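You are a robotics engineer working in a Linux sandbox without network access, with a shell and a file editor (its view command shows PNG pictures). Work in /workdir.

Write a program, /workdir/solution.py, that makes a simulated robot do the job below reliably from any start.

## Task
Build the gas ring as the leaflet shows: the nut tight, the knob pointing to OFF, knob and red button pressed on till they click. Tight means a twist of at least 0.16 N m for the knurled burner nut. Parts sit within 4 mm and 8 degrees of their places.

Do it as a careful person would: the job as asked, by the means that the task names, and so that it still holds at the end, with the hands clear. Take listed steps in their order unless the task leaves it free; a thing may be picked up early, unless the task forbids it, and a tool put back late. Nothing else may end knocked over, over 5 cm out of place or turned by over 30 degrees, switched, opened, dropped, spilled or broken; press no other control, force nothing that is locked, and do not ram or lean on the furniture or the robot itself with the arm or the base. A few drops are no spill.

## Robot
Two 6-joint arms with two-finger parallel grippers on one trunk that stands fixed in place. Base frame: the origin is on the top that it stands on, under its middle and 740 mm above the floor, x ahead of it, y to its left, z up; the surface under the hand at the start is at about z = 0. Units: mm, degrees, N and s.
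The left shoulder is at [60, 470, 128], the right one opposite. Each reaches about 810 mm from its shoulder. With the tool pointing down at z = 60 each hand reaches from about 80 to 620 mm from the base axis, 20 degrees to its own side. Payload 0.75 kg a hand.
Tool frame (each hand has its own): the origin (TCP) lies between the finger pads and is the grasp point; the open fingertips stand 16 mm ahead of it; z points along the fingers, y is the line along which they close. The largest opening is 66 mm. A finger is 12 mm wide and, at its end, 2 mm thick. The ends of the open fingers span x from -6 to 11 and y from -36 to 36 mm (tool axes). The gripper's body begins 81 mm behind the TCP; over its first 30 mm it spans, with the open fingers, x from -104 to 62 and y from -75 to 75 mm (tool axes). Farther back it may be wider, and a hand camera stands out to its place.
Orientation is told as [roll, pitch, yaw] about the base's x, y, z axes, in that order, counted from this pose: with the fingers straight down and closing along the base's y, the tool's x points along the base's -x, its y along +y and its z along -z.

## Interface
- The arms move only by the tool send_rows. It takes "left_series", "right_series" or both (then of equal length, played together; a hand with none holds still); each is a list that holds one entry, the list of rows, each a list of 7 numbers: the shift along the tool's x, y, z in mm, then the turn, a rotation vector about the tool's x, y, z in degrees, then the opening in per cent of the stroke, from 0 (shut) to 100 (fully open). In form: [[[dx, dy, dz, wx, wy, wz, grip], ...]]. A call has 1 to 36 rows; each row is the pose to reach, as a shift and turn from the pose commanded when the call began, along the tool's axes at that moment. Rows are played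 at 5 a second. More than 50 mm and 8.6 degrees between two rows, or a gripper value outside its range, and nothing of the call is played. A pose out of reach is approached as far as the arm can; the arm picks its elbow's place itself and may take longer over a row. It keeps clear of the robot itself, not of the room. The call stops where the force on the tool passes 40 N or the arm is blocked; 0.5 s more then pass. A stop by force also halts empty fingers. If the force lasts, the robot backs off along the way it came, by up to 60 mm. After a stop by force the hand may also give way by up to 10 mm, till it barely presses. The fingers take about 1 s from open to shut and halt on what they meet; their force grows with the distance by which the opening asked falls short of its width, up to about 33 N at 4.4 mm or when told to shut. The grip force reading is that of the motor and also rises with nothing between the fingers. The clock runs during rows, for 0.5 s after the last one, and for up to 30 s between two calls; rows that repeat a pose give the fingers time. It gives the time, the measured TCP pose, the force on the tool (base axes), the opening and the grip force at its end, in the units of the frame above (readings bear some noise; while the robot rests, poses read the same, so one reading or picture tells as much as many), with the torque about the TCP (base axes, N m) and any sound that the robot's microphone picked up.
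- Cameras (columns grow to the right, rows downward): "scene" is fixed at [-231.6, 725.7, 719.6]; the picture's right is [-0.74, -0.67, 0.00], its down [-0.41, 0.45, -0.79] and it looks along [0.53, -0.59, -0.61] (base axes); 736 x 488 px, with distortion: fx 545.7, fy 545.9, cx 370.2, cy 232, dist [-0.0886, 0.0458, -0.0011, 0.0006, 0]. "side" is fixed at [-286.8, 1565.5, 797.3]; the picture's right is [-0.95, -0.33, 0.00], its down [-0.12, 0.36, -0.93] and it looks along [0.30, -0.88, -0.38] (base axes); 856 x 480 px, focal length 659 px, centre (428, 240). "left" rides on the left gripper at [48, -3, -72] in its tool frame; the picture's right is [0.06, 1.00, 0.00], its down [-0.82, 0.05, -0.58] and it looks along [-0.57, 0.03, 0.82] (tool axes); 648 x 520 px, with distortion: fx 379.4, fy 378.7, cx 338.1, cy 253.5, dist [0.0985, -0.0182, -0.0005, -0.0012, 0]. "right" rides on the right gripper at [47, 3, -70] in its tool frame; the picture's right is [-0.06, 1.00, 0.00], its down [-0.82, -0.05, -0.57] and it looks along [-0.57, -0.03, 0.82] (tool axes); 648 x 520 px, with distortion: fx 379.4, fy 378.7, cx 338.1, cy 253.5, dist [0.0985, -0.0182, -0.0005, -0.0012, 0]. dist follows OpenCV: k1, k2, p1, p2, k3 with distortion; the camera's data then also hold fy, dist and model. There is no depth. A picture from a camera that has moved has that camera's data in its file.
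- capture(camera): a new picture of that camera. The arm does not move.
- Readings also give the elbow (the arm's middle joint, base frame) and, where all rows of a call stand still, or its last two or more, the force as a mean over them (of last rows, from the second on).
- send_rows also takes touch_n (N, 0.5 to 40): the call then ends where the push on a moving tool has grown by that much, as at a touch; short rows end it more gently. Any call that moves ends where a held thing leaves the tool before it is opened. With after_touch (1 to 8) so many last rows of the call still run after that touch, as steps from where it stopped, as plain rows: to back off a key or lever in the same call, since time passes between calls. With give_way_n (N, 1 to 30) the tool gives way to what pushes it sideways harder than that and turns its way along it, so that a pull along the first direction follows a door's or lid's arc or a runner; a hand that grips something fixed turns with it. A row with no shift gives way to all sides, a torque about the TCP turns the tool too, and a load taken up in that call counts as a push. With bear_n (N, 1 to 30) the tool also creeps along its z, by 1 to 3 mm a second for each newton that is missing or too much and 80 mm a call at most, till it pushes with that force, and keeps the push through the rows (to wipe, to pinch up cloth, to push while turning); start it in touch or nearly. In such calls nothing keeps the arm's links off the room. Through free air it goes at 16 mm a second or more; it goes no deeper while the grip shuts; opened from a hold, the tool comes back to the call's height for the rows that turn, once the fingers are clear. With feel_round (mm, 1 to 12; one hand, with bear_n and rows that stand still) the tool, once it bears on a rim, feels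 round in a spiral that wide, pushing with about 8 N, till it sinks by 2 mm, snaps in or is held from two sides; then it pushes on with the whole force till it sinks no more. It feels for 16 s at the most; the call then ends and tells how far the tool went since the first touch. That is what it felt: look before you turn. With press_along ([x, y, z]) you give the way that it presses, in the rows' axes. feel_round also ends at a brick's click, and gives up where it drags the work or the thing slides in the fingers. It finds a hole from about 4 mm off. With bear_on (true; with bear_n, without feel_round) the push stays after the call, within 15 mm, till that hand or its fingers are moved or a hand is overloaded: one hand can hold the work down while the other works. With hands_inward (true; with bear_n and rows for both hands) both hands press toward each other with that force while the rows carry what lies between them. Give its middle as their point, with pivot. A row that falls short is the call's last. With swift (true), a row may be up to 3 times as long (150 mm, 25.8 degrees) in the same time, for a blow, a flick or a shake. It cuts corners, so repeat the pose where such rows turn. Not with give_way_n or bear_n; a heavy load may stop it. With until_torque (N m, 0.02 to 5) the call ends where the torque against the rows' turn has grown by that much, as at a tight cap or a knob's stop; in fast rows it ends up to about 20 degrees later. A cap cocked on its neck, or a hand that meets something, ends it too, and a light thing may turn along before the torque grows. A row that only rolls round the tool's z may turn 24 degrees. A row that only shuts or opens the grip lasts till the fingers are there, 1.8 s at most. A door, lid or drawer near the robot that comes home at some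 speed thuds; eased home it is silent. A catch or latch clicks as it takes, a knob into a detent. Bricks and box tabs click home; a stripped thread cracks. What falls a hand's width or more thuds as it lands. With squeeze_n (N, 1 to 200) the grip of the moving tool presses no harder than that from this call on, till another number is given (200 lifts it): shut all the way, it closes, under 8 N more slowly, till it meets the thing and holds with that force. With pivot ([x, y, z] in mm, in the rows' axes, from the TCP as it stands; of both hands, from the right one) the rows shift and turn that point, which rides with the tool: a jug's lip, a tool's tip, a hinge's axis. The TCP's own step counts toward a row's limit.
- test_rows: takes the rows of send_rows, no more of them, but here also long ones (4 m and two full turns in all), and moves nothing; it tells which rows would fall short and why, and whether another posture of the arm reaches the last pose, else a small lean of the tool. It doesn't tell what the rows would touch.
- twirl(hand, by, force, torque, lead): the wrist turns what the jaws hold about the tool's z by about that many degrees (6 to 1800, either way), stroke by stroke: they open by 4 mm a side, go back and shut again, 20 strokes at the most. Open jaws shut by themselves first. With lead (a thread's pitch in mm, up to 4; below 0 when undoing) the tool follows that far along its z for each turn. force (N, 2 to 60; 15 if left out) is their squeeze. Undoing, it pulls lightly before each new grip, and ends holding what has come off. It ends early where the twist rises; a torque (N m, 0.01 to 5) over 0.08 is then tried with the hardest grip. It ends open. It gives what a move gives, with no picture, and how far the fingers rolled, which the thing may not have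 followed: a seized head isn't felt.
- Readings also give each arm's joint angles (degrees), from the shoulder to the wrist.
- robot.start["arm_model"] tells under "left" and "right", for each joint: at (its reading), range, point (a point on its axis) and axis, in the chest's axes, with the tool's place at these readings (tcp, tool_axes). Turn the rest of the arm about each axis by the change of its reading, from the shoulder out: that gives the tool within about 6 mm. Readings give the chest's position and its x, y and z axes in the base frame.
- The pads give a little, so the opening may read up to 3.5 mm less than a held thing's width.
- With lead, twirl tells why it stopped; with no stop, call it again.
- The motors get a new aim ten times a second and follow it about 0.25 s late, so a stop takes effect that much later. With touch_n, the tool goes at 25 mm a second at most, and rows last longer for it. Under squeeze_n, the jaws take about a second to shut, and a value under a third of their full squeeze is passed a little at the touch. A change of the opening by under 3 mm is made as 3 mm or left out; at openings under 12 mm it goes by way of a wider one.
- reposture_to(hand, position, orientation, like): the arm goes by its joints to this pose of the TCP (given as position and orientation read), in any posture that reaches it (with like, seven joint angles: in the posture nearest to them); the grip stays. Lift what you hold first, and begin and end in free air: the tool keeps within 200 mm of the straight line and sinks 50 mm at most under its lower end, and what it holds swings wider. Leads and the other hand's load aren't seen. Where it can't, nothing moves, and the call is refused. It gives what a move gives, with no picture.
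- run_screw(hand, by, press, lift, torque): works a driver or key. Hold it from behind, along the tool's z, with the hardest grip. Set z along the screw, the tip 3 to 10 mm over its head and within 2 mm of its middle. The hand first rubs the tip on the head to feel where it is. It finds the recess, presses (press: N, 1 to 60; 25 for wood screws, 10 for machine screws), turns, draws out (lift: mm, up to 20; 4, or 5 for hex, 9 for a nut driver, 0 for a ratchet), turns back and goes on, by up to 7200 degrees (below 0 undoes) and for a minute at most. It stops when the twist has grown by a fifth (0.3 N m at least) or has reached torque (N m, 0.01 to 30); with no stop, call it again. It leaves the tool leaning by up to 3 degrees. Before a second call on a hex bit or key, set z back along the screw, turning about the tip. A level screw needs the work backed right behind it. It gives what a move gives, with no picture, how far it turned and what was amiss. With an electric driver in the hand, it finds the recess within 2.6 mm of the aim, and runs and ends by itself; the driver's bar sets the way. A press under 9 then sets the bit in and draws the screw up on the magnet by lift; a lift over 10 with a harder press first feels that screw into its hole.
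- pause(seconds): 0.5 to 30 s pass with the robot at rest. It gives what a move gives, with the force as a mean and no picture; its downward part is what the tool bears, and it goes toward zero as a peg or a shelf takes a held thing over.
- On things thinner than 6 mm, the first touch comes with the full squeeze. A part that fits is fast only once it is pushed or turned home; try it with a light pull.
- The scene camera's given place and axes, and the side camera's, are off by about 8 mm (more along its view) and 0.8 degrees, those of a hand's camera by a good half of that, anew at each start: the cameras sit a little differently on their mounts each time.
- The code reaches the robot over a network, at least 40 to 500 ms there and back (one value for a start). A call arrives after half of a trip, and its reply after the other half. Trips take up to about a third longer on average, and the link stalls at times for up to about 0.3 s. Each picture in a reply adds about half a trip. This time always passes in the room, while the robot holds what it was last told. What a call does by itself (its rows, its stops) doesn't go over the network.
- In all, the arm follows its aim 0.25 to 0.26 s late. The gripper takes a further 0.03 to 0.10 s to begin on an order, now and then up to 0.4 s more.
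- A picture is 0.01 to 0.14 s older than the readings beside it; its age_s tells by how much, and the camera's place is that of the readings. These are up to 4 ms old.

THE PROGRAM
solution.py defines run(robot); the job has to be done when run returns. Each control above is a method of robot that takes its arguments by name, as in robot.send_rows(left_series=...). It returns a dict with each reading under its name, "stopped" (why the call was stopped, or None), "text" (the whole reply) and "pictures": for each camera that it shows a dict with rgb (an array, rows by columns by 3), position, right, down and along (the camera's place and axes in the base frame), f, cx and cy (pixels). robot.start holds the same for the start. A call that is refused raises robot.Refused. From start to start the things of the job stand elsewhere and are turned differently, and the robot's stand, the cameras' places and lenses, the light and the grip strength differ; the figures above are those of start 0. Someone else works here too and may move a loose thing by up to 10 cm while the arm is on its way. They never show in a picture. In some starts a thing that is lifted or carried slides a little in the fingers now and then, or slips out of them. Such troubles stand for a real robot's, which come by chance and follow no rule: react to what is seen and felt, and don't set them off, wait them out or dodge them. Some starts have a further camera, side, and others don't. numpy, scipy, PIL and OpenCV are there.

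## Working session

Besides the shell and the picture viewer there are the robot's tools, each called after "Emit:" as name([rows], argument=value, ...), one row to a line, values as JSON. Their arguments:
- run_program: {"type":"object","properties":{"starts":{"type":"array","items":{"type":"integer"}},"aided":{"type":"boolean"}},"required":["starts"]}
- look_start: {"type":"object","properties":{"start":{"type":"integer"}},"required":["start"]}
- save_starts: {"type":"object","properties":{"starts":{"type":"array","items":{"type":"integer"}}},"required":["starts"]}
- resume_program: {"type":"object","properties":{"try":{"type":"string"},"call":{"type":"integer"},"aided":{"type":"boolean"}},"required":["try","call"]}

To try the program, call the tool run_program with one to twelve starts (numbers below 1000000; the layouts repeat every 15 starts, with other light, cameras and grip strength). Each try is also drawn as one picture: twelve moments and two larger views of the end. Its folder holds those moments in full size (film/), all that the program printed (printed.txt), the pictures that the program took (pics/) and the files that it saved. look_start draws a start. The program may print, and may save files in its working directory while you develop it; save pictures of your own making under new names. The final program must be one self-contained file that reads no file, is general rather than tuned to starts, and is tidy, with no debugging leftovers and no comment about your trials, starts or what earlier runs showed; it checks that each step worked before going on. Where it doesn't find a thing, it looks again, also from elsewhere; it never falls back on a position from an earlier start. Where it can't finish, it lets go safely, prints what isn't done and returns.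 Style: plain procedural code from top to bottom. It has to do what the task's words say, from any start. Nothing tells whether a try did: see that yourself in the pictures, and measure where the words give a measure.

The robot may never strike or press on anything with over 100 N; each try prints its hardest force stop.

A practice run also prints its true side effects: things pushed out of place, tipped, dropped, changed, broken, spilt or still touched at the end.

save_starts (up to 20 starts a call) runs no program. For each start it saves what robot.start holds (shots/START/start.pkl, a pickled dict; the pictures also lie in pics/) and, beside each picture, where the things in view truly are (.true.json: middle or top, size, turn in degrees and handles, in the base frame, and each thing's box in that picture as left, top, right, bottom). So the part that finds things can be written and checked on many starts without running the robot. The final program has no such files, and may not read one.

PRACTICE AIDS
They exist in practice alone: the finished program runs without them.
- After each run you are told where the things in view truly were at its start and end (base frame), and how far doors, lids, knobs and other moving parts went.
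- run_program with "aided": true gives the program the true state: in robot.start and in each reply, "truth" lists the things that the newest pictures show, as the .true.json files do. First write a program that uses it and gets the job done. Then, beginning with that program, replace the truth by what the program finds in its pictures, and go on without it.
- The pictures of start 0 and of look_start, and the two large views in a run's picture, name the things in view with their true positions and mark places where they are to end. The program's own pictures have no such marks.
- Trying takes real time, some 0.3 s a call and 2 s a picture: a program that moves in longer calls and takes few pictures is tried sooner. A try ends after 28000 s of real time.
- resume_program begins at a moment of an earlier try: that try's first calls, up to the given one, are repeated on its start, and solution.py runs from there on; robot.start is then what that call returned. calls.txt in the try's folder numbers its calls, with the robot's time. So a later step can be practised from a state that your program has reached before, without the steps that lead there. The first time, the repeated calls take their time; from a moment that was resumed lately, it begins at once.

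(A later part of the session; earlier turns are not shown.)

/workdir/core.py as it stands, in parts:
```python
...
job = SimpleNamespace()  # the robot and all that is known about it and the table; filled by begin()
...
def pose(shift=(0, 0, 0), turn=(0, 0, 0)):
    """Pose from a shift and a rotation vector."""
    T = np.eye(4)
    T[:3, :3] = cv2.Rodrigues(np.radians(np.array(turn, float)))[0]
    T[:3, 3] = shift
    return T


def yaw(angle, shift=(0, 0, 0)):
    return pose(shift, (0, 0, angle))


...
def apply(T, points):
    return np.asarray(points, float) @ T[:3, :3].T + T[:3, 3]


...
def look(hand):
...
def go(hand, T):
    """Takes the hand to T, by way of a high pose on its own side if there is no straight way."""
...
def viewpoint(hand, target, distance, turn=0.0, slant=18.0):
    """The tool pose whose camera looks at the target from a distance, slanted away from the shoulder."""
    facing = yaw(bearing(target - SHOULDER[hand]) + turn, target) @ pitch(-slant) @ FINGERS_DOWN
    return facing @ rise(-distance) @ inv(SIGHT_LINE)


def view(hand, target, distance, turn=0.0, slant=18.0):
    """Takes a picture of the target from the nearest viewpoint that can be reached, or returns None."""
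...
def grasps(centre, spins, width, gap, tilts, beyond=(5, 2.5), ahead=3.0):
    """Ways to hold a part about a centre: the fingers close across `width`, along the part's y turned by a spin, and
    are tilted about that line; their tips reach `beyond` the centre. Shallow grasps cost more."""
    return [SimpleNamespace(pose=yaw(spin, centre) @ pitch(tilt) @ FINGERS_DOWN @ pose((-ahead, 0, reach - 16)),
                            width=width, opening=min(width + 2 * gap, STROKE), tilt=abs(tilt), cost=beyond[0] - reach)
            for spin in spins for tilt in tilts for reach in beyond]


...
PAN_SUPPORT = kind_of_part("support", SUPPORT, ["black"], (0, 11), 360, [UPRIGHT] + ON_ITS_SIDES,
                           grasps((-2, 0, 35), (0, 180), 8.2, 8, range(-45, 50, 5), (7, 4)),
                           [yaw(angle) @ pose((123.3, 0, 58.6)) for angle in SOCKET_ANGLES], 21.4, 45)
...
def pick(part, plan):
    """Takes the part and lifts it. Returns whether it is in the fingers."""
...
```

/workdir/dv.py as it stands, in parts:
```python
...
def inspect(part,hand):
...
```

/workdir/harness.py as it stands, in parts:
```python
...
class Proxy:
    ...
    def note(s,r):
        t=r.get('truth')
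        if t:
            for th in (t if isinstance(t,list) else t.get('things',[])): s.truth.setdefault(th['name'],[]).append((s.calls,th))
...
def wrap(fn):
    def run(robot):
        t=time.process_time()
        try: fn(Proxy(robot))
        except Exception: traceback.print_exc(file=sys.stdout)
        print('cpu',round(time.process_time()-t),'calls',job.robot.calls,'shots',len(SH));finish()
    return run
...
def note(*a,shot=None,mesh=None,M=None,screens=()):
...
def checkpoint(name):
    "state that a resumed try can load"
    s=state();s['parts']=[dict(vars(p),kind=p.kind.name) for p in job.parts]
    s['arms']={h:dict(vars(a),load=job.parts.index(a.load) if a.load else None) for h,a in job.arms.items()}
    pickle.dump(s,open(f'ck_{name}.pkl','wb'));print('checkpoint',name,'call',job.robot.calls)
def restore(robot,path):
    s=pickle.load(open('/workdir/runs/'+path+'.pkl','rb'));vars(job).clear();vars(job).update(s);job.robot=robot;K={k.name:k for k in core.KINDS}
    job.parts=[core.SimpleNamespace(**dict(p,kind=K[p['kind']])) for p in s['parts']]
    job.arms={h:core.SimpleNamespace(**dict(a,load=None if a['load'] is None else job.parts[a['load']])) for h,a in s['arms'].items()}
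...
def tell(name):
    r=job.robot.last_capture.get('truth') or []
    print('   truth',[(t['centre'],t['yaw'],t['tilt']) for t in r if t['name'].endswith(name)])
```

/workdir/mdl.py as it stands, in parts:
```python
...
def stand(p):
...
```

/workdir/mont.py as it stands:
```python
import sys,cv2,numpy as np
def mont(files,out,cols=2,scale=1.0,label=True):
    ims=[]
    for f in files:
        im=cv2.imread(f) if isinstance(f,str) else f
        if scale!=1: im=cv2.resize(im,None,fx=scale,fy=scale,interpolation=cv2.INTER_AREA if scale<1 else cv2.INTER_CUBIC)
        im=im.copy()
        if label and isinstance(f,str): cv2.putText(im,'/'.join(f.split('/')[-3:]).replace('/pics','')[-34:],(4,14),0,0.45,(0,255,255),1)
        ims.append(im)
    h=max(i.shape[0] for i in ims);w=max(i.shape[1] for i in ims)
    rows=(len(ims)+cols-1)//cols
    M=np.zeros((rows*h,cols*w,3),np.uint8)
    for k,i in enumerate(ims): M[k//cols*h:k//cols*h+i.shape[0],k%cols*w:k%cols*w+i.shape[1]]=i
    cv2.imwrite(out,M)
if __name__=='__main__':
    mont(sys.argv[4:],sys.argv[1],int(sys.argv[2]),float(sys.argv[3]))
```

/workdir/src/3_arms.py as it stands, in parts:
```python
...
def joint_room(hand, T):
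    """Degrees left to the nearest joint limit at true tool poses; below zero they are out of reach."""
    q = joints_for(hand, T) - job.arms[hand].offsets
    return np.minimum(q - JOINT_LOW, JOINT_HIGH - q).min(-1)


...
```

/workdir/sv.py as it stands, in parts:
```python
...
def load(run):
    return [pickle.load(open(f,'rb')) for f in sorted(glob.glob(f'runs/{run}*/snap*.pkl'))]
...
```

```bash
cd /workdir; cat src/8_handling.py src/9_run.py; cat harness.py dv.py solution.py; cat vm.py build.py
```

```text
# ---------------------------------------------------------------- choosing how to move a part

BACK_OFF = 65  # how far the hand stays back from a grasp to look at the part


def tilt_of(T):
    return np.degrees(np.arccos(np.clip(np.abs(T[..., 2, 2]), 0, 1)))


def turns_of(kind, T):
    """The poses in which a part looks as it does in T."""
    return np.array([T @ yaw(angle) for angle in range(0, 360, kind.symmetry or 10)])


def stances(hand, grasp, poses):
    """What it costs the arm to hold a part in each of these poses; infinite where it cannot."""
    tools = poses @ grasp.pose
    room = np.min([joint_room(hand, T) for T in (tools, tools @ rise(-BACK_OFF), rise(55) @ tools)], axis=0)
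    cost = (tilt_of(tools) / 25) ** 2 + (np.maximum(25 - room, 0) / 12) ** 2
    return np.where((room > 0) & (tools[:, 2, 2] < -0.5), cost, np.inf)


def clear_of_body(hand, T):
    """Whether the hand can take a part at T and lift it without meeting the robot's own body."""
    if min(norm(T[:2, 3] - axis[:2]) for axis in (*SHOULDER.values(), np.zeros(2))) > 220:
        return True
    return accepted(hand, [*swing(hand, tool(hand), T @ rise(-BACK_OFF), 220), T, rise(55) @ T])


def best_stance(hand, grasp, poses, costs, cloud, limit):
    """The cheapest of the poses at which the fingers have room, with its cost, if that is under the limit."""
    best = (limit, None)
    for k in np.argsort(costs):
        if costs[k] >= best[0]:
            break
        T = poses[k] @ grasp.pose
        gap = min(clearance(T @ rise(-back), grasp.opening, cloud) - back / 8 for back in (0, 25, BACK_OFF))
        cost = costs[k] + (max(5 - gap, 0) / 3) ** 2
        if gap > -0.5 and cost < best[0] and clear_of_body(hand, T):
            best = (cost, poses[k])
    return best


def best_move(part, goals, steepest=180):
    """The cheapest hand and grasp that take a part to one of the goals, which are poses for each hand; or None."""
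    starts, cloud = turns_of(part.kind, part.pose), obstacles(part)
    options = [(hand, grasp, stances(hand, grasp, starts), stances(hand, grasp, goals[hand]))
               for hand in HANDS if len(goals[hand]) for grasp in part.kind.grasps if grasp.tilt <= steepest]
    least, best = 30.0, None
    for hand, grasp, taking, leaving in sorted(options, key=lambda o: o[1].cost / 3 + o[2].min() + o[3].min()):
        cost, start = best_stance(hand, grasp, starts, taking + grasp.cost / 3, cloud, least - leaving.min())
        if start is not None:
            cost, goal = best_stance(hand, grasp, goals[hand], leaving + cost, cloud, least)
            if goal is not None:
                least, best = cost, SimpleNamespace(hand=hand, grasp=grasp, start=start, goal=goal, cost=cost)
    return best


def base_of(kind):
    """The mesh and the pose of what a part of this kind sits on."""
    if kind is BURNER_HEAD:
        return CROSS, next(part.pose for part in job.parts if part.kind is BURNER_CROSS)
    return STAND, job.stand


# ---------------------------------------------------------------- taking and placing

def nearest_turn(kind, T, like):
    """T turned about its own axis, as far as the part's symmetry allows, to lie like the other pose."""
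    angle = bearing((inv(T) @ like)[:3, 0])
    return T @ yaw(kind.symmetry * round(angle / kind.symmetry) if kind.symmetry else angle)


def measure_in_hand(hand):
    """Finds how the part sits in the fingers. Returns the shot, or None if the part is not there."""
    arm, shot = job.arms[hand], look(hand)
    mesh, to_camera = arm.load.kind.mesh, inv(arm.mount)
    pads = apply(inv(arm.grasp), (3, 0, 10))
    x, agreement = fit([(shot, mesh, lambda x: to_camera @ nudge(arm.grasp, x, pads), ())],
                       [2, 0.5, 2, 1, 4, 1], (12, 8, 6, 4, 3, 3))
    arm.grasp = nudge(arm.grasp, x, pads)
    note('in hand', x, agreement, shot=shot, mesh=mesh, M=to_camera @ arm.grasp)
    return shot


def pick(part, plan):
    """Takes the part and lifts it. Returns whether it is in the fingers."""
    hand, arm, kind = plan.hand, job.arms[plan.hand], part.kind
    if not travel(hand, plan.start @ plan.grasp.pose @ rise(-BACK_OFF)):
        return False
    shot = look(hand)
    found = fit_part(kind, [shot], plan.start, [3, 3, 1.5, 1, 1, 2], but=part)
    note('before pick', step_between(plan.start, found.pose), found.agreement, found.fill, shot=shot, mesh=kind.mesh, M=inv(camera_of(shot)) @ found.pose)
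    if found.agreement < 0.4:
        return False
    part.pose = found.pose
    T = part.pose @ plan.grasp.pose
    move(hand, T @ rise(-28), 10, plan.grasp.opening)
    settle(hand, T @ rise(-18), 1.5)
    move(hand, T @ rise(-3), 5)
    settle(hand, T, 1.0)
    width = grip(hand, 0)
    note('grip', width, step_between(T, tool(hand)))
    arm.grasp = inv(tool(hand)) @ part.pose
    arm.grasp = pose((0, -apply(arm.grasp @ plan.grasp.pose, (3, 0, 10))[1], 0)) @ arm.grasp
    arm.load, part.held = part, True
    move(hand, pose(part.pose[:3, 2] * 25 if kind is PAN_SUPPORT else (0, 0, 10)) @ tool(hand), 5, free=False)
    move(hand, rise(30) @ tool(hand), 10)
    measure_in_hand(hand)
    return True


def aim(hand, seat):
    """Looks at the held part and at its seat. Returns the tool pose that would put it there."""
    arm, shot = job.arms[hand], measure_in_hand(hand)
    mesh, base = base_of(arm.load.kind)
    to_camera = inv(camera_of(shot))
    screens = [screen for screen in screens_for(shot, None) if screen[0] is not mesh]
    screens.append((arm.load.kind.mesh, inv(arm.mount) @ arm.grasp))
    x, agreement = fit([(shot, mesh, lambda x: to_camera @ nudge(base, x, seat[:3, 3]), screens)],
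                       [2, 2, 1, 0.3, 0.3, 1], (10, 6, 4, 3, 3))
    seen = nudge(base, x, seat[:3, 3])
    note('seat', x, agreement, shot=shot, mesh=mesh, M=to_camera @ seen, screens=screens)
    return nearest_turn(arm.load.kind, seen @ seat, tool(hand) @ arm.grasp) @ inv(arm.grasp)


def let_go(hand, opening):
    arm = job.arms[hand]
    arm.load.pose, arm.load.held = tool(hand) @ arm.grasp, False
    arm.load = None
    grip(hand, opening)
    move(hand, tool(hand) @ rise(-25), 6, free=False)
    move(hand, tool(hand) @ rise(25 - BACK_OFF), 15)
    grip(hand, STROKE)
# ---------------------------------------------------------------- the job

def begin(robot):
    vars(job).clear()
    job.robot, job.stand, job.mat = robot, None, None
    job.parts, job.scenery = [], []
    job.arms = {hand: SimpleNamespace(offsets=np.zeros(6), lags=np.array([PLAY, -PLAY]), opening=STROKE, mount=None, tones=[], load=None)
                for hand in HANDS}
    take_readings(robot.start)
    for hand, arm in job.arms.items():
        arm.command = arm.joints
        look(hand)
"dev only: records what the program sees"
import pickle,time,sys,numpy as np,cv2,traceback
import core
from core import job
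np.set_printoptions(precision=2,suppress=True,linewidth=200)
class Proxy:
    def __init__(s,robot):
        s.r=robot;s.start=robot.start;s.Refused=robot.Refused;s.calls=0;s.truth={};s.log=[];s.note(robot.start)
    def note(s,r):
        t=r.get('truth')
        if t:
            for th in (t if isinstance(t,list) else t.get('things',[])): s.truth.setdefault(th['name'],[]).append((s.calls,th))
    def __getattr__(s,n):
        def f(**kw):
            r=getattr(s.r,n)(**kw);s.calls+=1;s.note(r)
            if n!='capture':
                known=('stops so far','clock','left_','right_','chest','left joints','right joints')
                ex=[l for l in r['text'].split('\n') if l.strip() and not l.startswith(known)]
                if ex and n!='test_rows': print(f'   [{s.calls} {n}]',' | '.join(ex)[:400])
                s.log.append((s.calls,n,kw,{k:v for k,v in r.items() if k!='pictures'}))
            else: s.last_capture=r
            return r
        return f
_look=core.look;SH=[]
def look(hand):
    shot=_look(hand);shot.n=len(SH);shot.call=job.robot.calls;r=job.robot.last_capture
    SH.append(dict(hand=hand,lens=shot.lens,joints=shot.joints,width=shot.width,call=shot.call,tag=getattr(job,'tag',''),truth=r.get('truth'),
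        tone=np.median(job.arms[hand].tones or [(0.08,0.16,4.7)],axis=0),offsets=job.arms[hand].offsets,mount=job.arms[hand].mount,
        png=cv2.imencode('.png',r['pictures'][hand]['rgb'][...,::-1])[1]))
    return shot
core.look=look
def state(): return {k:v for k,v in vars(job).items() if k not in('robot','debug','shots')}
def finish():
    pickle.dump(dict(shots=SH,state=state(),log=job.robot.log,truth=job.robot.truth),open('rec.pkl','wb'))
def wrap(fn):
    def run(robot):
        t=time.process_time()
        try: fn(Proxy(robot))
        except Exception: traceback.print_exc(file=sys.stdout)
        print('cpu',round(time.process_time()-t),'calls',job.robot.calls,'shots',len(SH));finish()
    return run
import os
VIS=[]
def note(*a,shot=None,mesh=None,M=None,screens=()):
    f=lambda v:(f'{v:.2f}' if isinstance(v,(float,np.floating)) else str(np.round(v,2)) if isinstance(v,np.ndarray) else str(v))
    print(f'[{job.robot.calls}]'+(f'#{shot.n}' if shot else ''),*map(f,a))
    if shot is not None:
        os.makedirs('vis',exist_ok=True);p=f'vis/{shot.n:03d}.jpg'
        im=cv2.imread(p) if os.path.exists(p) else np.ascontiguousarray(shot.image[...,::-1])
        if mesh is not None:
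            for x,y in core.visible_edges(shot,mesh,M,screens).pixels: cv2.circle(im,(int(x*16),int(y*16)),9,(0,255,255) if not screens else (255,0,255),-1,cv2.LINE_AA,4)
        cv2.putText(im,f'{shot.n} {a[0]}',(3,515),0,0.5,(0,255,255),1);cv2.imwrite(p,im,[1,92])
core.note=note
def checkpoint(name):
    "state that a resumed try can load"
    s=state();s['parts']=[dict(vars(p),kind=p.kind.name) for p in job.parts]
    s['arms']={h:dict(vars(a),load=job.parts.index(a.load) if a.load else None) for h,a in job.arms.items()}
    pickle.dump(s,open(f'ck_{name}.pkl','wb'));print('checkpoint',name,'call',job.robot.calls)
def restore(robot,path):
    s=pickle.load(open('/workdir/runs/'+path+'.pkl','rb'));vars(job).clear();vars(job).update(s);job.robot=robot;K={k.name:k for k in core.KINDS}
    job.parts=[core.SimpleNamespace(**dict(p,kind=K[p['kind']])) for p in s['parts']]
    job.arms={h:core.SimpleNamespace(**dict(a,load=None if a['load'] is None else job.parts[a['load']])) for h,a in s['arms'].items()}
def true_parts():
    W=lambda p:core.apply(job.mat@core.pose((-307,-20,-8)),p);T={}
    for n,l in job.robot.truth.items():
        for c,t in l:
            if n.endswith(('head','support')): T[(n,tuple(t['centre']))]=t
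            else: T[n]=t
    return [(k,W(t['centre']),t) for k in core.KINDS for t in T.values() if t['name'].endswith(k.name)]
def tell(name):
    r=job.robot.last_capture.get('truth') or []
    print('   truth',[(t['centre'],t['yaw'],t['tilt']) for t in r if t['name'].endswith(name)])
from harness import *
from core import *
def inspect(part,hand):
    c=apply(part.pose,part.kind.mesh.centre);d=200+1.2*part.kind.radii[1]
    shots=[s for s in (view(hand,c,d,35,30),view(hand,c,d,-35,30)) if s]
    f=measure(part.kind,shots,c,30,part)
    if f:
        part.pose=f.pose
        for s in shots: note('inspect',part.kind.name,f.pose[:3,3],tilt_of(f.pose),f.agreement,f.fill,shot=s,mesh=part.kind.mesh,M=inv(camera_of(s))@f.pose)
    else: note('inspect failed')
    return f
def hover(k,seat):
    part=next(p for p in job.parts if p.kind is k and not p.placed)
    G=turns_of(k,base_of(k)[1]@seat);goals={h:G for h in HANDS};m=best_move(part,goals,k.steepest)
    inspect(part,m.hand);m=best_move(part,goals,k.steepest);h=m.hand;note('plan',h,m.cost,m.grasp.tilt)
    assert pick(part,m);tell(k.name)
    assert travel(h,rise(k.entry+14)@m.goal@inv(job.arms[h].grasp))
    G=aim(h,seat);settle(h,rise(k.entry+5)@G,0.8);G=aim(h,seat);tell(k.name);settle(h,rise(k.entry+2)@G,0.4)
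    return part,m,h,G
def where(h,G,txt):
    a=job.arms[h];note(txt,step_between(G@a.grasp,tool(h)@a.grasp),'F',a.force,'w',a.width)
def verify(part,h,seat):
    s=look(h);k=part.kind;G=nearest_turn(k,base_of(k)[1]@seat,part.pose);f=fit_part(k,[s],G,[3,3,4,3,3,5],but=part);part.pose=f.pose;part.placed=True
    note('verify',step_between(G,f.pose),f.agreement,f.fill,shot=s,mesh=k.mesh,M=inv(camera_of(s))@f.pose);tell(k.name)
def simple(k,seat):
    part,m,h,G=hover(k,seat);where(h,G,'over')
    move(h,rise(-1)@G,3,free=False);where(h,G,'down')
    if step_between(G,tool(h))[2]>5:
        r=send(h,[job.arms[h].command]*2,bear_n=8,feel_round=4,press_along=list(map(float,-tool(h)[2,:3])));where(h,G,'felt')
    let_go(h,m.grasp.opening);verify(part,h,seat)
import sys,os; sys.path.insert(0,'/workdir')
from dv import *
def main(robot):
    restore(robot,'019_start2/ck_tight')
    for s in BURNER_HEAD.seats: simple(BURNER_HEAD,s)
    checkpoint('heads')
    for s in PAN_SUPPORT.seats: simple(PAN_SUPPORT,s)
    checkpoint('supports')
    part,m,h,G=hover(GAS_KNOB,GAS_KNOB.seats[0]);where(h,G,'over');job.G=G;checkpoint('knob')
run=wrap(main)
import sys,glob,cv2
from mont import mont
run=sorted(glob.glob(f'/workdir/runs/{sys.argv[1]}*'))[-1] if 'start' not in sys.argv[1] else '/workdir/runs/'+sys.argv[1]
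ids=[int(a) for a in sys.argv[4:]];sc=float(sys.argv[3])
mont([cv2.imread(f'{run}/vis/{i:03d}.jpg') for i in ids],'/workdir/v/a.png',int(sys.argv[2]),sc)
import glob
open('/workdir/core.py','w').write('\n\n'.join(open(f).read() for f in sorted(glob.glob('/workdir/src/*.py'))))
```

```bash
cd /workdir; ls runs; ls runs/022_start2 runs/022_start2/vis runs/022_start2/film; grep -n "" runs/022_start2/printed.txt | cut -c1-260 | sed -n 60,200p
```

```text
002_start2
003_start9
004_start9
005_start9
006_start7
008_start2
009_start0
009_start1
009_start10
009_start13
009_start14
009_start18
009_start29
009_start42
009_start5
009_start6
009_start7
009_start8
010_start2
011_start2
012_start2
013_start2
014_start2
015_start2
016_start2
017_start2
018_start2
019_start2
020_start2
021_start2
022_start2
runs/022_start2:
calls.txt
ck_heads.pkl
ck_knob.pkl
ck_supports.pkl
film
film.png
pics
printed.txt
rec.pkl
solution.py
vis

runs/022_start2/film:
00_597s.png
01_629s.png
02_664s.png
03_740s.png
04_780s.png
05_822s.png
06_865s.png
07_914s.png
08_963s.png
09_1071s.png
10_1129s.png
11_1160s.png

runs/022_start2/vis:
000.jpg
001.jpg
002.jpg
003.jpg
004.jpg
005.jpg
006.jpg
007.jpg
008.jpg
009.jpg
010.jpg
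011.jpg
012.jpg
013.jpg
014.jpg
015.jpg
016.jpg
017.jpg
018.jpg
019.jpg
020.jpg
021.jpg
022.jpg
023.jpg
024.jpg
025.jpg
026.jpg
027.jpg
028.jpg
029.jpg
030.jpg
031.jpg
032.jpg
033.jpg
034.jpg
035.jpg
036.jpg
037.jpg
038.jpg
039.jpg
040.jpg
041.jpg
042.jpg
043.jpg
044.jpg
045.jpg
046.jpg
047.jpg
048.jpg
049.jpg
050.jpg
051.jpg
052.jpg
053.jpg
054.jpg
055.jpg
056.jpg
057.jpg
058.jpg
059.jpg
060.jpg
061.jpg
60:   truth [([366.0, 18.0, 69.0], 56.0, 0), ([331.0, 58.0, 69.0], 63.0, 0), ([291.0, 22.0, 69.0], 149.0, 0), ([328.0, -17.0, 84.0], -35.0, 1)]
61:[211] over [-0.32 -0.28 13.29  0.04 -0.15  0.09] F [ 5.2  9.  -0.4] w 29.20
62:[212] down [0.04 0.14 0.9  0.36 0.01 0.13] F [ 2.2  1.3 10.3] w 29.20
63:[217]#27 verify [-0.74 -1.29  1.69  0.15  0.36  0.01] 0.94 0.92
64:   truth [([366.0, 18.0, 69.0], 56.0, 0), ([331.0, 58.0, 69.0], 63.0, 0), ([291.0, 22.0, 69.0], 149.0, 0), ([327.0, -18.0, 69.0], -35.0, 0)]
65:checkpoint heads call 217
66:[223]#28 inspect support [ 426.04 -161.26   10.18] 4.40 0.79 0.39
67:[223]#29 inspect support [ 426.04 -161.26   10.18] 4.40 0.79 0.39
68:[223] plan right 8.24 35
69:[227]#30 before pick [-0.21  0.65  0.22  0.04  0.52 -0.2 ] 0.89 0.70
70:[232] grip 8.20 [ 1.05 -0.52  0.41 -0.08  0.32  0.01]
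71:[235]#31 in hand [ 0.2   0.05 -3.72  0.02 -2.17  0.07] [[  0.98 243.  ]]
72:   truth [([388.0, -161.0, 87.0], 0.0, 4), ([388.0, -218.0, 28.0], 0.0, 4), ([388.0, -276.0, 28.0], 0.0, 4), ([388.0, -334.0, 28.0], 0.0, 4)]
73:[238]#32 in hand [ 0.24 -0.02 -0.61  0.02  0.61 -0.03] [[  0.93 241.  ]]
74:[238]#32 seat [ 0.12 -1.26 -0.14  0.05  0.01 -0.04] [[ 0.6 20. ]]
75:[241]#33 in hand [-0.2   0.02 -0.14  0.02 -1.39  0.03] [[  0.93 241.  ]]
76:[241]#33 seat [-0.76 -0.98 -0.06  0.04 -0.02  0.47] [[ 0.53 17.  ]]
77:   truth [([396.0, 87.0, 109.0], 45.0, 2), ([388.0, -218.0, 28.0], 0.0, 4), ([388.0, -276.0, 28.0], 0.0, 4), ([388.0, -334.0, 28.0], 0.0, 4)]
78:[248] over [ 0.86  0.71 25.77  0.45 -0.34  0.25] F [ 0.1  2.4 12.2] w 8.20
79:[249] down [ 3.33  4.11 25.35  2.27 -1.63  0.07] F [ 0.8  1.4 20.1] w 8.20
80:   [250 send_rows] the right tool went since the first touch: [-2.9, -5.1, -4.8]
81:[250] felt [-1.42 -2.17 20.13 -0.29  0.51  2.92] F [ -6.  -10.1   6.1] w 8.20
82:[255]#34 verify [ 0.94  1.19  7.25 -0.41 -5.63  3.32] 0.61 0.28
83:   truth [([391.0, 83.0, 82.0], 47.0, 35), ([388.0, -218.0, 28.0], 0.0, 4), ([388.0, -276.0, 28.0], 0.0, 4), ([388.0, -334.0, 28.0], 0.0, 4)]
84:[262]#35 inspect support [ 426.28 -218.76    9.89] 5.60 0.86 0.35
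85:[262]#36 inspect support [ 426.28 -218.76    9.89] 5.60 0.86 0.35
86:[262] plan right 6.78 35
87:[267]#37 before pick [ 0.13  0.4   1.1  -0.    0.33  0.19] 0.93 0.69
88:[272] grip 8.20 [ 1.07 -1.22 -0.41  0.02  0.09  0.12]
89:[275]#38 in hand [-0.21  0.06 -4.06  0.03 -3.06  0.1 ] [[  0.99 238.  ]]
90:   truth [([391.0, 83.0, 81.0], 46.0, 35), ([385.0, -217.0, 93.0], 1.0, 5), ([388.0, -276.0, 28.0], 0.0, 4), ([388.0, -334.0, 28.0], 0.0, 4)]
91:[280]#39 in hand [-0.03  0.02 -0.49  0.04 -1.03 -0.02] [[  0.95 237.  ]]
92:[280]#39 seat [ 0.7   0.09 -0.09  0.02  0.02  0.11] [[ 0.52 25.  ]]
93:[284]#40 in hand [-0.16 -0.01  0.07  0.07 -0.74 -0.1 ] [[  0.98 235.  ]]
94:[284]#40 seat [ 0.78 -0.19 -0.31  0.11  0.05 -0.04] [[ 0.5 28. ]]
95:   truth [([391.0, 83.0, 81.0], 46.0, 35), ([263.0, 89.0, 108.0], 135.0, 3), ([388.0, -276.0, 28.0], 0.0, 4), ([388.0, -334.0, 28.0], 0.0, 4)]
96:[291] over [ 0.54  0.56 26.    0.25 -0.31  0.07] F [5.8 9.9 2.7] w 8.20
97:[292] down [ 0.5   3.02 21.34  2.04  0.55 -0.52] F [ 0.4 -4.8 22.4] w 8.40
98:   [293 send_rows] the right tool went since the first touch: [2.7, -7.0, -4.8]
99:[293] felt [ 3.64 -3.15 16.59  2.76 -0.01 -4.01] F [0.8 0.  6.6] w 8.20
100:[298]#41 verify [-1.34  0.29  2.49 -0.61  1.69 -2.8 ] 0.65 0.38
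101:   truth [([391.0, 83.0, 81.0], 45.0, 35), ([266.0, 82.0, 82.0], 133.0, 35), ([388.0, -276.0, 28.0], 0.0, 4), ([388.0, -334.0, 28.0], 0.0, 4)]
102:[305]#42 inspect support [ 424.94 -279.87    8.82] 4.97 0.75 0.35
103:[305]#43 inspect support [ 424.94 -279.87    8.82] 4.97 0.75 0.35
104:[305] plan right 0.10 0
105:[310]#44 before pick [ 2.77 -0.2   2.28 -0.18  0.93  0.26] 0.76 0.46
106:[315] grip 8.20 [-0.37  0.44 -1.26  0.15  0.28 -0.24]
107:[318]#45 in hand [-1.11  0.15 -3.16  0.69 -0.47  0.13] [[  0.86 423.  ]]
108:   truth [([391.0, 83.0, 81.0], 45.0, 35), ([266.0, 82.0, 82.0], 133.0, 35), ([387.0, -275.0, 90.0], 0.0, 5), ([388.0, -334.0, 28.0], 0.0, 4)]
109:[322]#46 in hand [-0.1   0.13  0.38 -0.39 -0.25  0.15] [[  0.8 427. ]]
110:[322]#46 seat [-0.17  0.47  0.43 -0.08 -0.02 -0.04] [[  0.79 220.  ]]
111:[324]#47 in hand [-0.34  0.07  0.81 -0.79  0.48 -0.14] [[  0.75 423.  ]]
112:[324]#47 seat [-0.29  0.29  0.18 -0.05  0.04  0.07] [[  0.84 237.  ]]
113:   truth [([391.0, 83.0, 81.0], 45.0, 35), ([266.0, 82.0, 82.0], 133.0, 35), ([267.0, -42.0, 110.0], -135.0, 2), ([388.0, -334.0, 28.0], 0.0, 4)]
114:[329] over [-0.1   0.48 22.61 -0.08  0.2  -0.2 ] F [-3.4 -5.2 -2.6] w 8.20
115:[330] down [ 0.01  0.41  3.08  0.19  0.03 -0.19] F [-1.1 -0.5 15.4] w 8.20
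116:[335]#48 verify [-2.97  0.27  4.05  0.99  1.91 -0.62] 0.80 0.62
117:   truth [([391.0, 83.0, 81.0], 45.0, 35), ([266.0, 82.0, 82.0], 133.0, 35), ([266.0, -43.0, 86.0], -135.0, 4), ([388.0, -334.0, 28.0], 0.0, 4)]
118:[341]#49 inspect support [ 423.94 -340.23    9.67] 7.10 0.64 0.31
119:[341]#50 inspect support [ 423.94 -340.23    9.67] 7.10 0.64 0.31
120:[341] plan right 1.70 10
121:[344]#51 before pick [ 0.37  0.23  1.05 -0.17 -0.07  0.72] 0.80 0.30
122:[349] grip 8.70 [ 0.45  1.17 -0.77  0.36 -0.06 -0.25]
123:[352]#52 in hand [ 3.49 -0.09 -2.9  -0.08  4.31  0.32] [[  0.96 139.  ]]
124:   truth [([391.0, 83.0, 81.0], 45.0, 35), ([266.0, 82.0, 82.0], 133.0, 35), ([266.0, -43.0, 86.0], -135.0, 4), ([387.0, -333.0, 84.0], 0.0, 6)]
125:[355]#53 in hand [ 0.07  0.02 -0.43  0.02 -1.39 -0.09] [[  0.96 140.  ]]
126:[355]#53 seat [ 0.28 -0.65  0.24 -0.01  0.02  0.01] [[ 0.97 88.  ]]
127:[357]#54 in hand [-0.02  0.01 -0.29 -0.01 -0.83  0.04] [[  0.97 135.  ]]
128:[357]#54 seat [ 0.36 -0.72  0.41  0.01 -0.01  0.17] [[ 0.96 79.  ]]
129:   truth [([391.0, 83.0, 81.0], 45.0, 35), ([266.0, 82.0, 82.0], 133.0, 35), ([266.0, -43.0, 86.0], -135.0, 4), ([397.0, -47.0, 108.0], -45.0, 3)]
130:[364] over [ 0.88 -0.62 23.4  -0.03 -0.09  0.03] F [-6.6 -6.2  1.2] w 8.50
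131:[365] down [-7.29  8.14 13.2   1.37 -0.11  0.52] F [-2.6  2.  21.7] w 8.50
132:   [366 send_rows] the right tool went since the first touch: [-3.0, 2.5, -4.3]
133:[366] felt [-9.57 11.21  9.19  1.89 -0.81 -0.55] F [ 1.   7.5 14.8] w 8.50
134:[371]#55 verify [-3.19 -0.66  0.67 -0.37  2.75 -0.08] 0.84 0.10
135:   truth [([391.0, 83.0, 81.0], 45.0, 35), ([267.0, 82.0, 82.0], 133.0, 35), ([266.0, -43.0, 86.0], -135.0, 4), ([392.0, -41.0, 82.0], -46.0, 34)]
136:checkpoint supports call 371
137:[382]#56 inspect knob [ 89.18 305.38   2.97] 0.89 0.67 0.51
138:[382]#57 inspect knob [ 89.18 305.38   2.97] 0.89 0.67 0.51
139:[384] plan left 0.17 5
140:[388]#58 before pick [ 0.9  -0.57 -2.17  0.29  0.15 -0.1 ] 0.88 0.76
141:[393] grip 10.90 [ 0.21  0.61  0.05 -0.02 -0.01 -0.33]
142:[396]#59 in hand [ 1.15 -0.03 -0.83 -0.31 -3.49  0.34] [[  0.59 346.  ]]
143:   truth [([80.0, 306.0, 53.0], -20.0, 1)]
144:[399]#60 in hand [ 1.79  0.02 -1.13 -0.14 -4.39 -0.  ] [[  0.66 344.  ]]
145:[399]#60 seat [-0.93 -0.13  0.18  0.06 -0.5   0.16] [[  0.62 210.  ]]
146:[402]#61 in hand [ 0.37 -0.07 -0.42  0.2  -0.85 -0.22] [[  0.7 338. ]]
147:[402]#61 seat [-0.01  0.35  0.78 -0.04 -0.24 -0.09] [[  0.71 162.  ]]
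148:   truth [([184.0, 19.0, 68.0], -90.0, 9)]
149:[403] over [-0.51  0.01 10.65 -0.2   0.08  0.21] F [ 0.3 -7.3 -0.9] w 10.90
150:checkpoint knob call 403
151:cpu 20 calls 403 shots 62
```

View /workdir/start0/pics/000_scene.png

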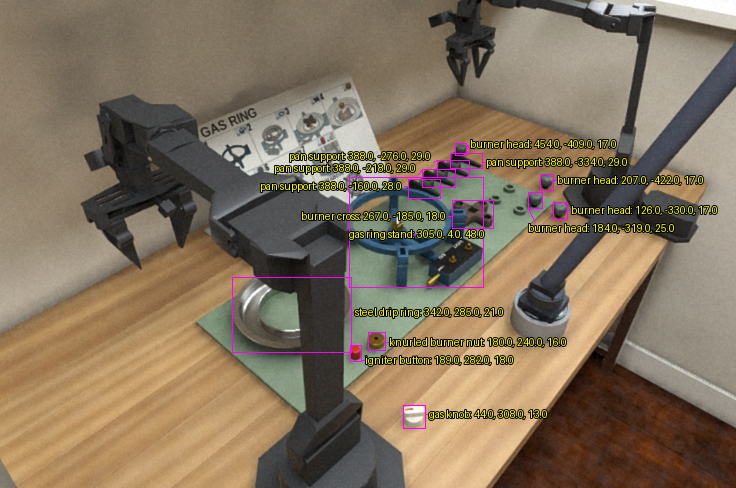

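```bash
cd /workdir; python vm.py 022 3 0.9 30 31 33 34 44 45 
```

```text
(no output)
```

View /workdir/v/a.png

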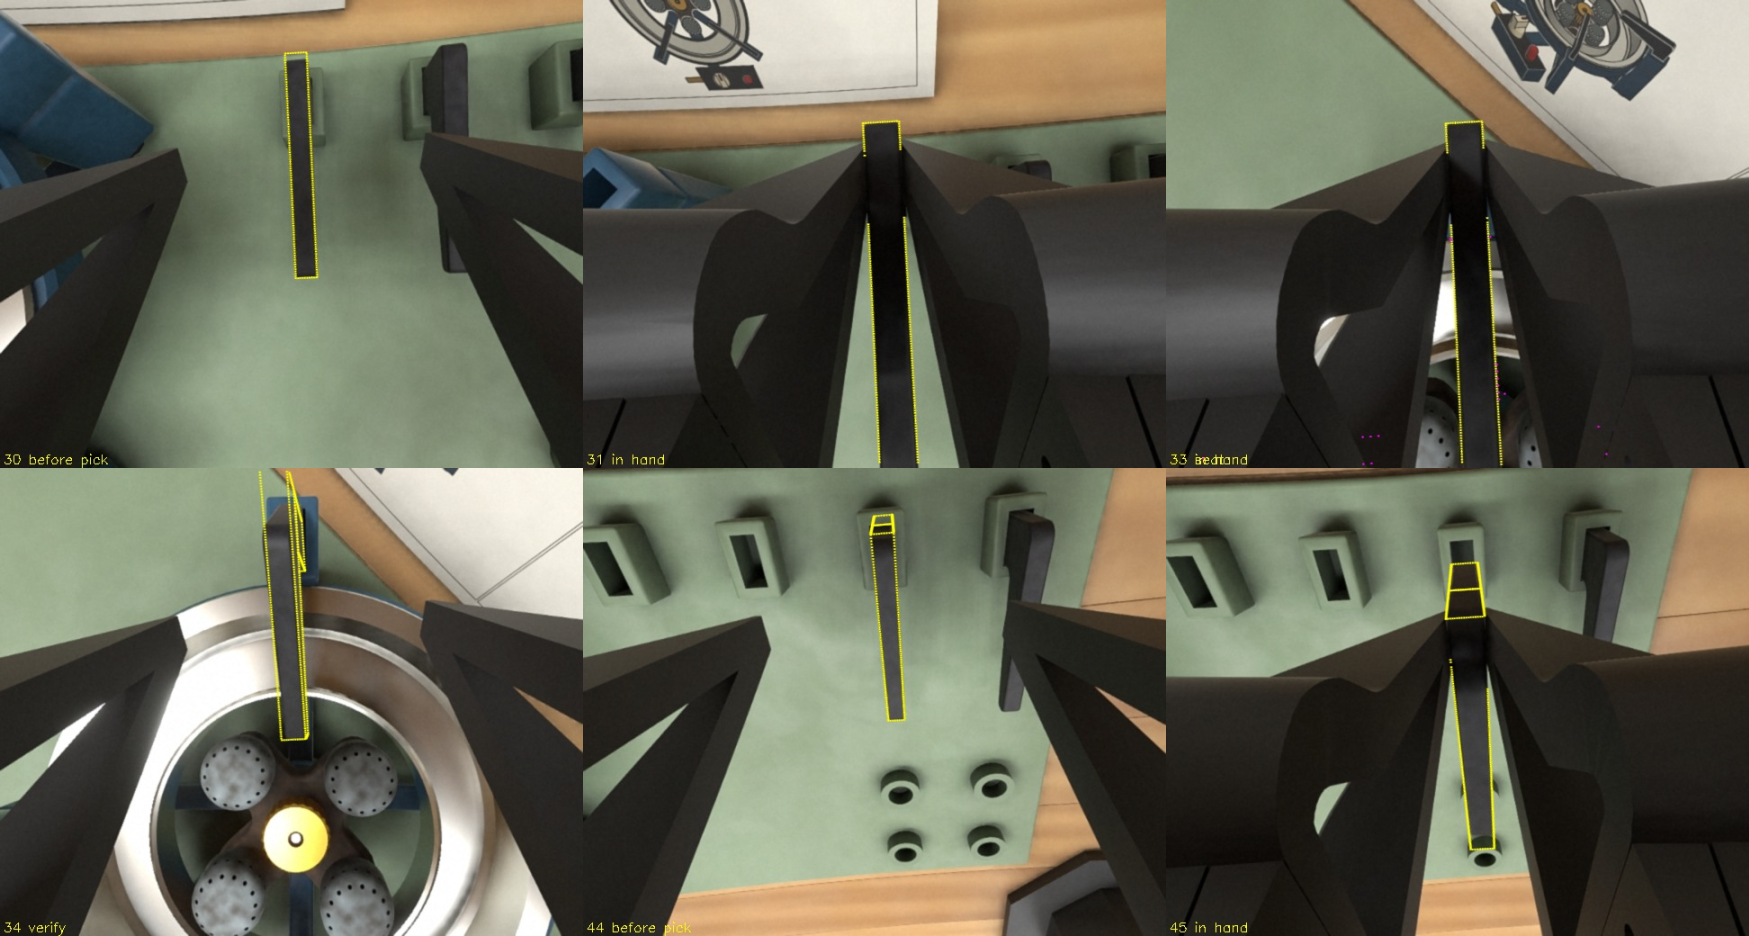

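```bash
cd /workdir; ls shots | head -30; python - <<'E'
import json,glob
f=sorted(glob.glob('shots/2/*.true.json')+glob.glob('shots/2/pics/*.true.json'))
print(f)
for t in (lambda d: d if isinstance(d,list) else d.get('things'))(json.load(open(f[-1]))): print(t)
E
python vm.py 022 3 0.9 28 29 35 36 42 43
```

```text
0
1
10
11
12
13
14
16
17
18
19
2
20
23
24
25
27
28
29
3
32
33
34
38
4
40
42
44
47
49
['shots/2/pics/000_left.true.json', 'shots/2/pics/000_right.true.json', 'shots/2/pics/000_scene.true.json', 'shots/2/pics/000_side.true.json']
{'name': 'gas ring stand', 'centre': [302.0, 20.0, 48.0], 'size': [216.0, 271.0, 80.0], 'yaw': -90.0, 'tilt': 0, 'foot_top_z': [8.0, 88.0], 'box': [276, 229, 468, 352]}
{'name': 'steel drip ring', 'centre': [342.0, 285.0, 21.0], 'size': [211.0, 206.0, 26.0], 'yaw': -90.0, 'tilt': 0, 'foot_top_z': [8.0, 34.0], 'box': [309, 346, 499, 471]}
{'name': 'burner cross', 'centre': [177.0, -168.0, 18.0], 'size': [103.0, 103.0, 20.0], 'yaw': 68.0, 'tilt': 0, 'foot_top_z': [8.0, 28.0], 'box': [405, 230, 442, 261]}
{'name': 'burner head', 'centre': [191.0, -400.0, 17.0], 'size': [31.0, 30.0, 34.0], 'yaw': -58.0, 'tilt': 0, 'foot_top_z': [0.0, 34.0], 'box': [366, 199, 380, 216]}
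{'name': 'burner head', 'centre': [262.0, -275.0, 25.0], 'size': [31.0, 30.0, 34.0], 'yaw': -90.0, 'tilt': 0, 'foot_top_z': [8.0, 42.0], 'box': [347, 218, 363, 232]}
{'name': 'burner head', 'centre': [147.0, -286.0, 17.0], 'size': [31.0, 30.0, 34.0], 'yaw': -8.0, 'tilt': 0, 'foot_top_z': [0.0, 34.0], 'box': [401, 213, 417, 232]}
{'name': 'burner head', 'centre': [446.0, -403.0, 17.0], 'size': [31.0, 30.0, 34.0], 'yaw': -122.0, 'tilt': 0, 'foot_top_z': [0.0, 34.0], 'box': [243, 212, 259, 230]}
{'name': 'pan support', 'centre': [388.0, -160.0, 28.0], 'size': [86.0, 9.0, 44.0], 'yaw': 0.0, 'tilt': 3, 'foot_top_z': [4.0, 53.0], 'box': [273, 242, 322, 261]}
{'name': 'pan support', 'centre': [388.0, -218.0, 29.0], 'size': [86.0, 9.0, 44.0], 'yaw': 0.0, 'tilt': 3, 'foot_top_z': [4.0, 53.0], 'box': [269, 231, 318, 249]}
{'name': 'pan support', 'centre': [388.0, -276.0, 29.0], 'size': [86.0, 9.0, 44.0], 'yaw': 0.0, 'tilt': 3, 'foot_top_z': [4.0, 53.0], 'box': [265, 221, 312, 238]}
{'name': 'pan support', 'centre': [388.0, -334.0, 29.0], 'size': [86.0, 9.0, 44.0], 'yaw': 0.0, 'tilt': 3, 'foot_top_z': [4.0, 53.0], 'box': [262, 211, 307, 227]}
{'name': 'knurled burner nut', 'centre': [172.0, 189.0, 16.0], 'size': [29.0, 29.0, 16.0], 'yaw': 87.0, 'tilt': 0, 'foot_top_z': [8.0, 24.0], 'box': [491, 330, 513, 350]}
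{'name': 'gas knob', 'centre': [81.0, 304.0, 13.0], 'size': [31.0, 31.0, 26.0], 'yaw': -20.0, 'tilt': 0, 'foot_top_z': [0.0, 26.0], 'box': [595, 360, 622, 391]}
{'name': 'igniter button', 'centre': [189.0, 282.0, 18.0], 'size': [19.0, 19.0, 19.0], 'yaw': -90.0, 'tilt': 0, 'foot_top_z': [8.0, 27.0], 'box': [515, 369, 532, 391]}
{'name': 'green parts board', 'centre': [307.0, 20.0, 14.0], 'size': [800.0, 300.0, 28.0], 'yaw': -90.0, 'tilt': 0, 'foot_top_z': [0.0, 28.0], 'box': [248, 213, 612, 480]}
{'name': 'gas ring leaflet', 'centre': [577.0, 26.0, 133.0], 'size': [420.0, 193.0, 265.0], 'yaw': -91.0, 'tilt': 0, 'foot_top_z': [0.0, 265.0], 'box': [74, 127, 272, 460]}
```

View /workdir/v/a.png

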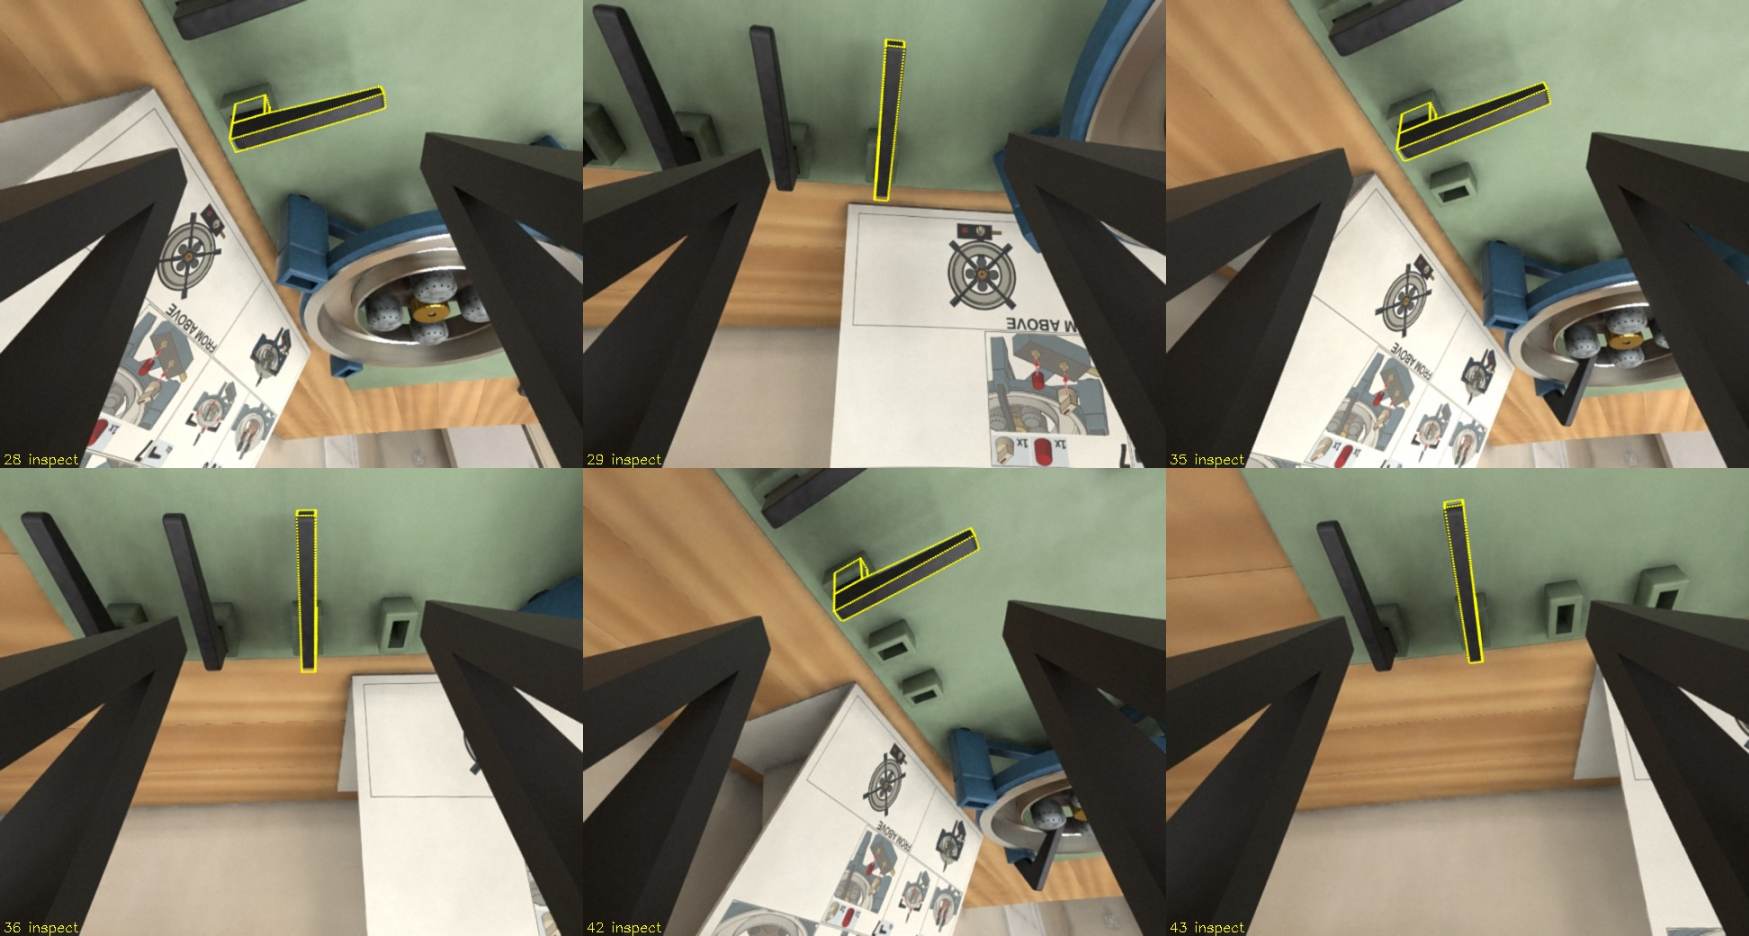

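```bash
cd /workdir; cat > solution.py <<'E'
import sys,os; sys.path.insert(0,'/workdir')
from dv import *
def main(robot):
    restore(robot,'022_start2/ck_heads')
    k=PAN_SUPPORT
    for ang,turn,sl in [(135,0,5),(135,60,30),(45,0,10),(45,50,30)]:
        c=apply(job.stand@yaw(ang),(123,0,80));s=view('left',c,135,turn,sl)
        if s: note('socket',shot=s,mesh=None)
    part=sorted([p for p in job.parts if p.kind is k],key=lambda p:p.pose[1,3])[1]
    c=apply(part.pose,k.mesh.centre)
    for t,sl in [(60,45),(40,55)]:
        s=view('right',c,170,t,sl)
        if s: note('holder',shot=s)
    inspect(part,'right')
    g=grasps((-40,0,38),(0,180),8.2,8,[0],(4,))[0]
    m=SimpleNamespace(hand='right',grasp=g,start=part.pose)
    if joint_room('right',part.pose@g.pose)<0: m.grasp=grasps((-40,0,38),(180,),8.2,8,[0],(4,))[0]
    assert pick(part,m);tell(k.name)
    a=job.arms['right']
    P=pose((300,-60,190))
    assert go('right',P@inv(a.grasp))
    for d,turn,sl in [(170,20,75),(150,35,80),(170,-10,60)]:
        T=viewpoint('left',apply(P,(-25,0,20)),d,turn-25,sl)
        print(joint_room('left',T))
        if go('left',T):
            s=look('left');note('side',shot=s);tell(k.name)
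    checkpoint('side')
run=wrap(main)
E
```

```text
(no output)
```

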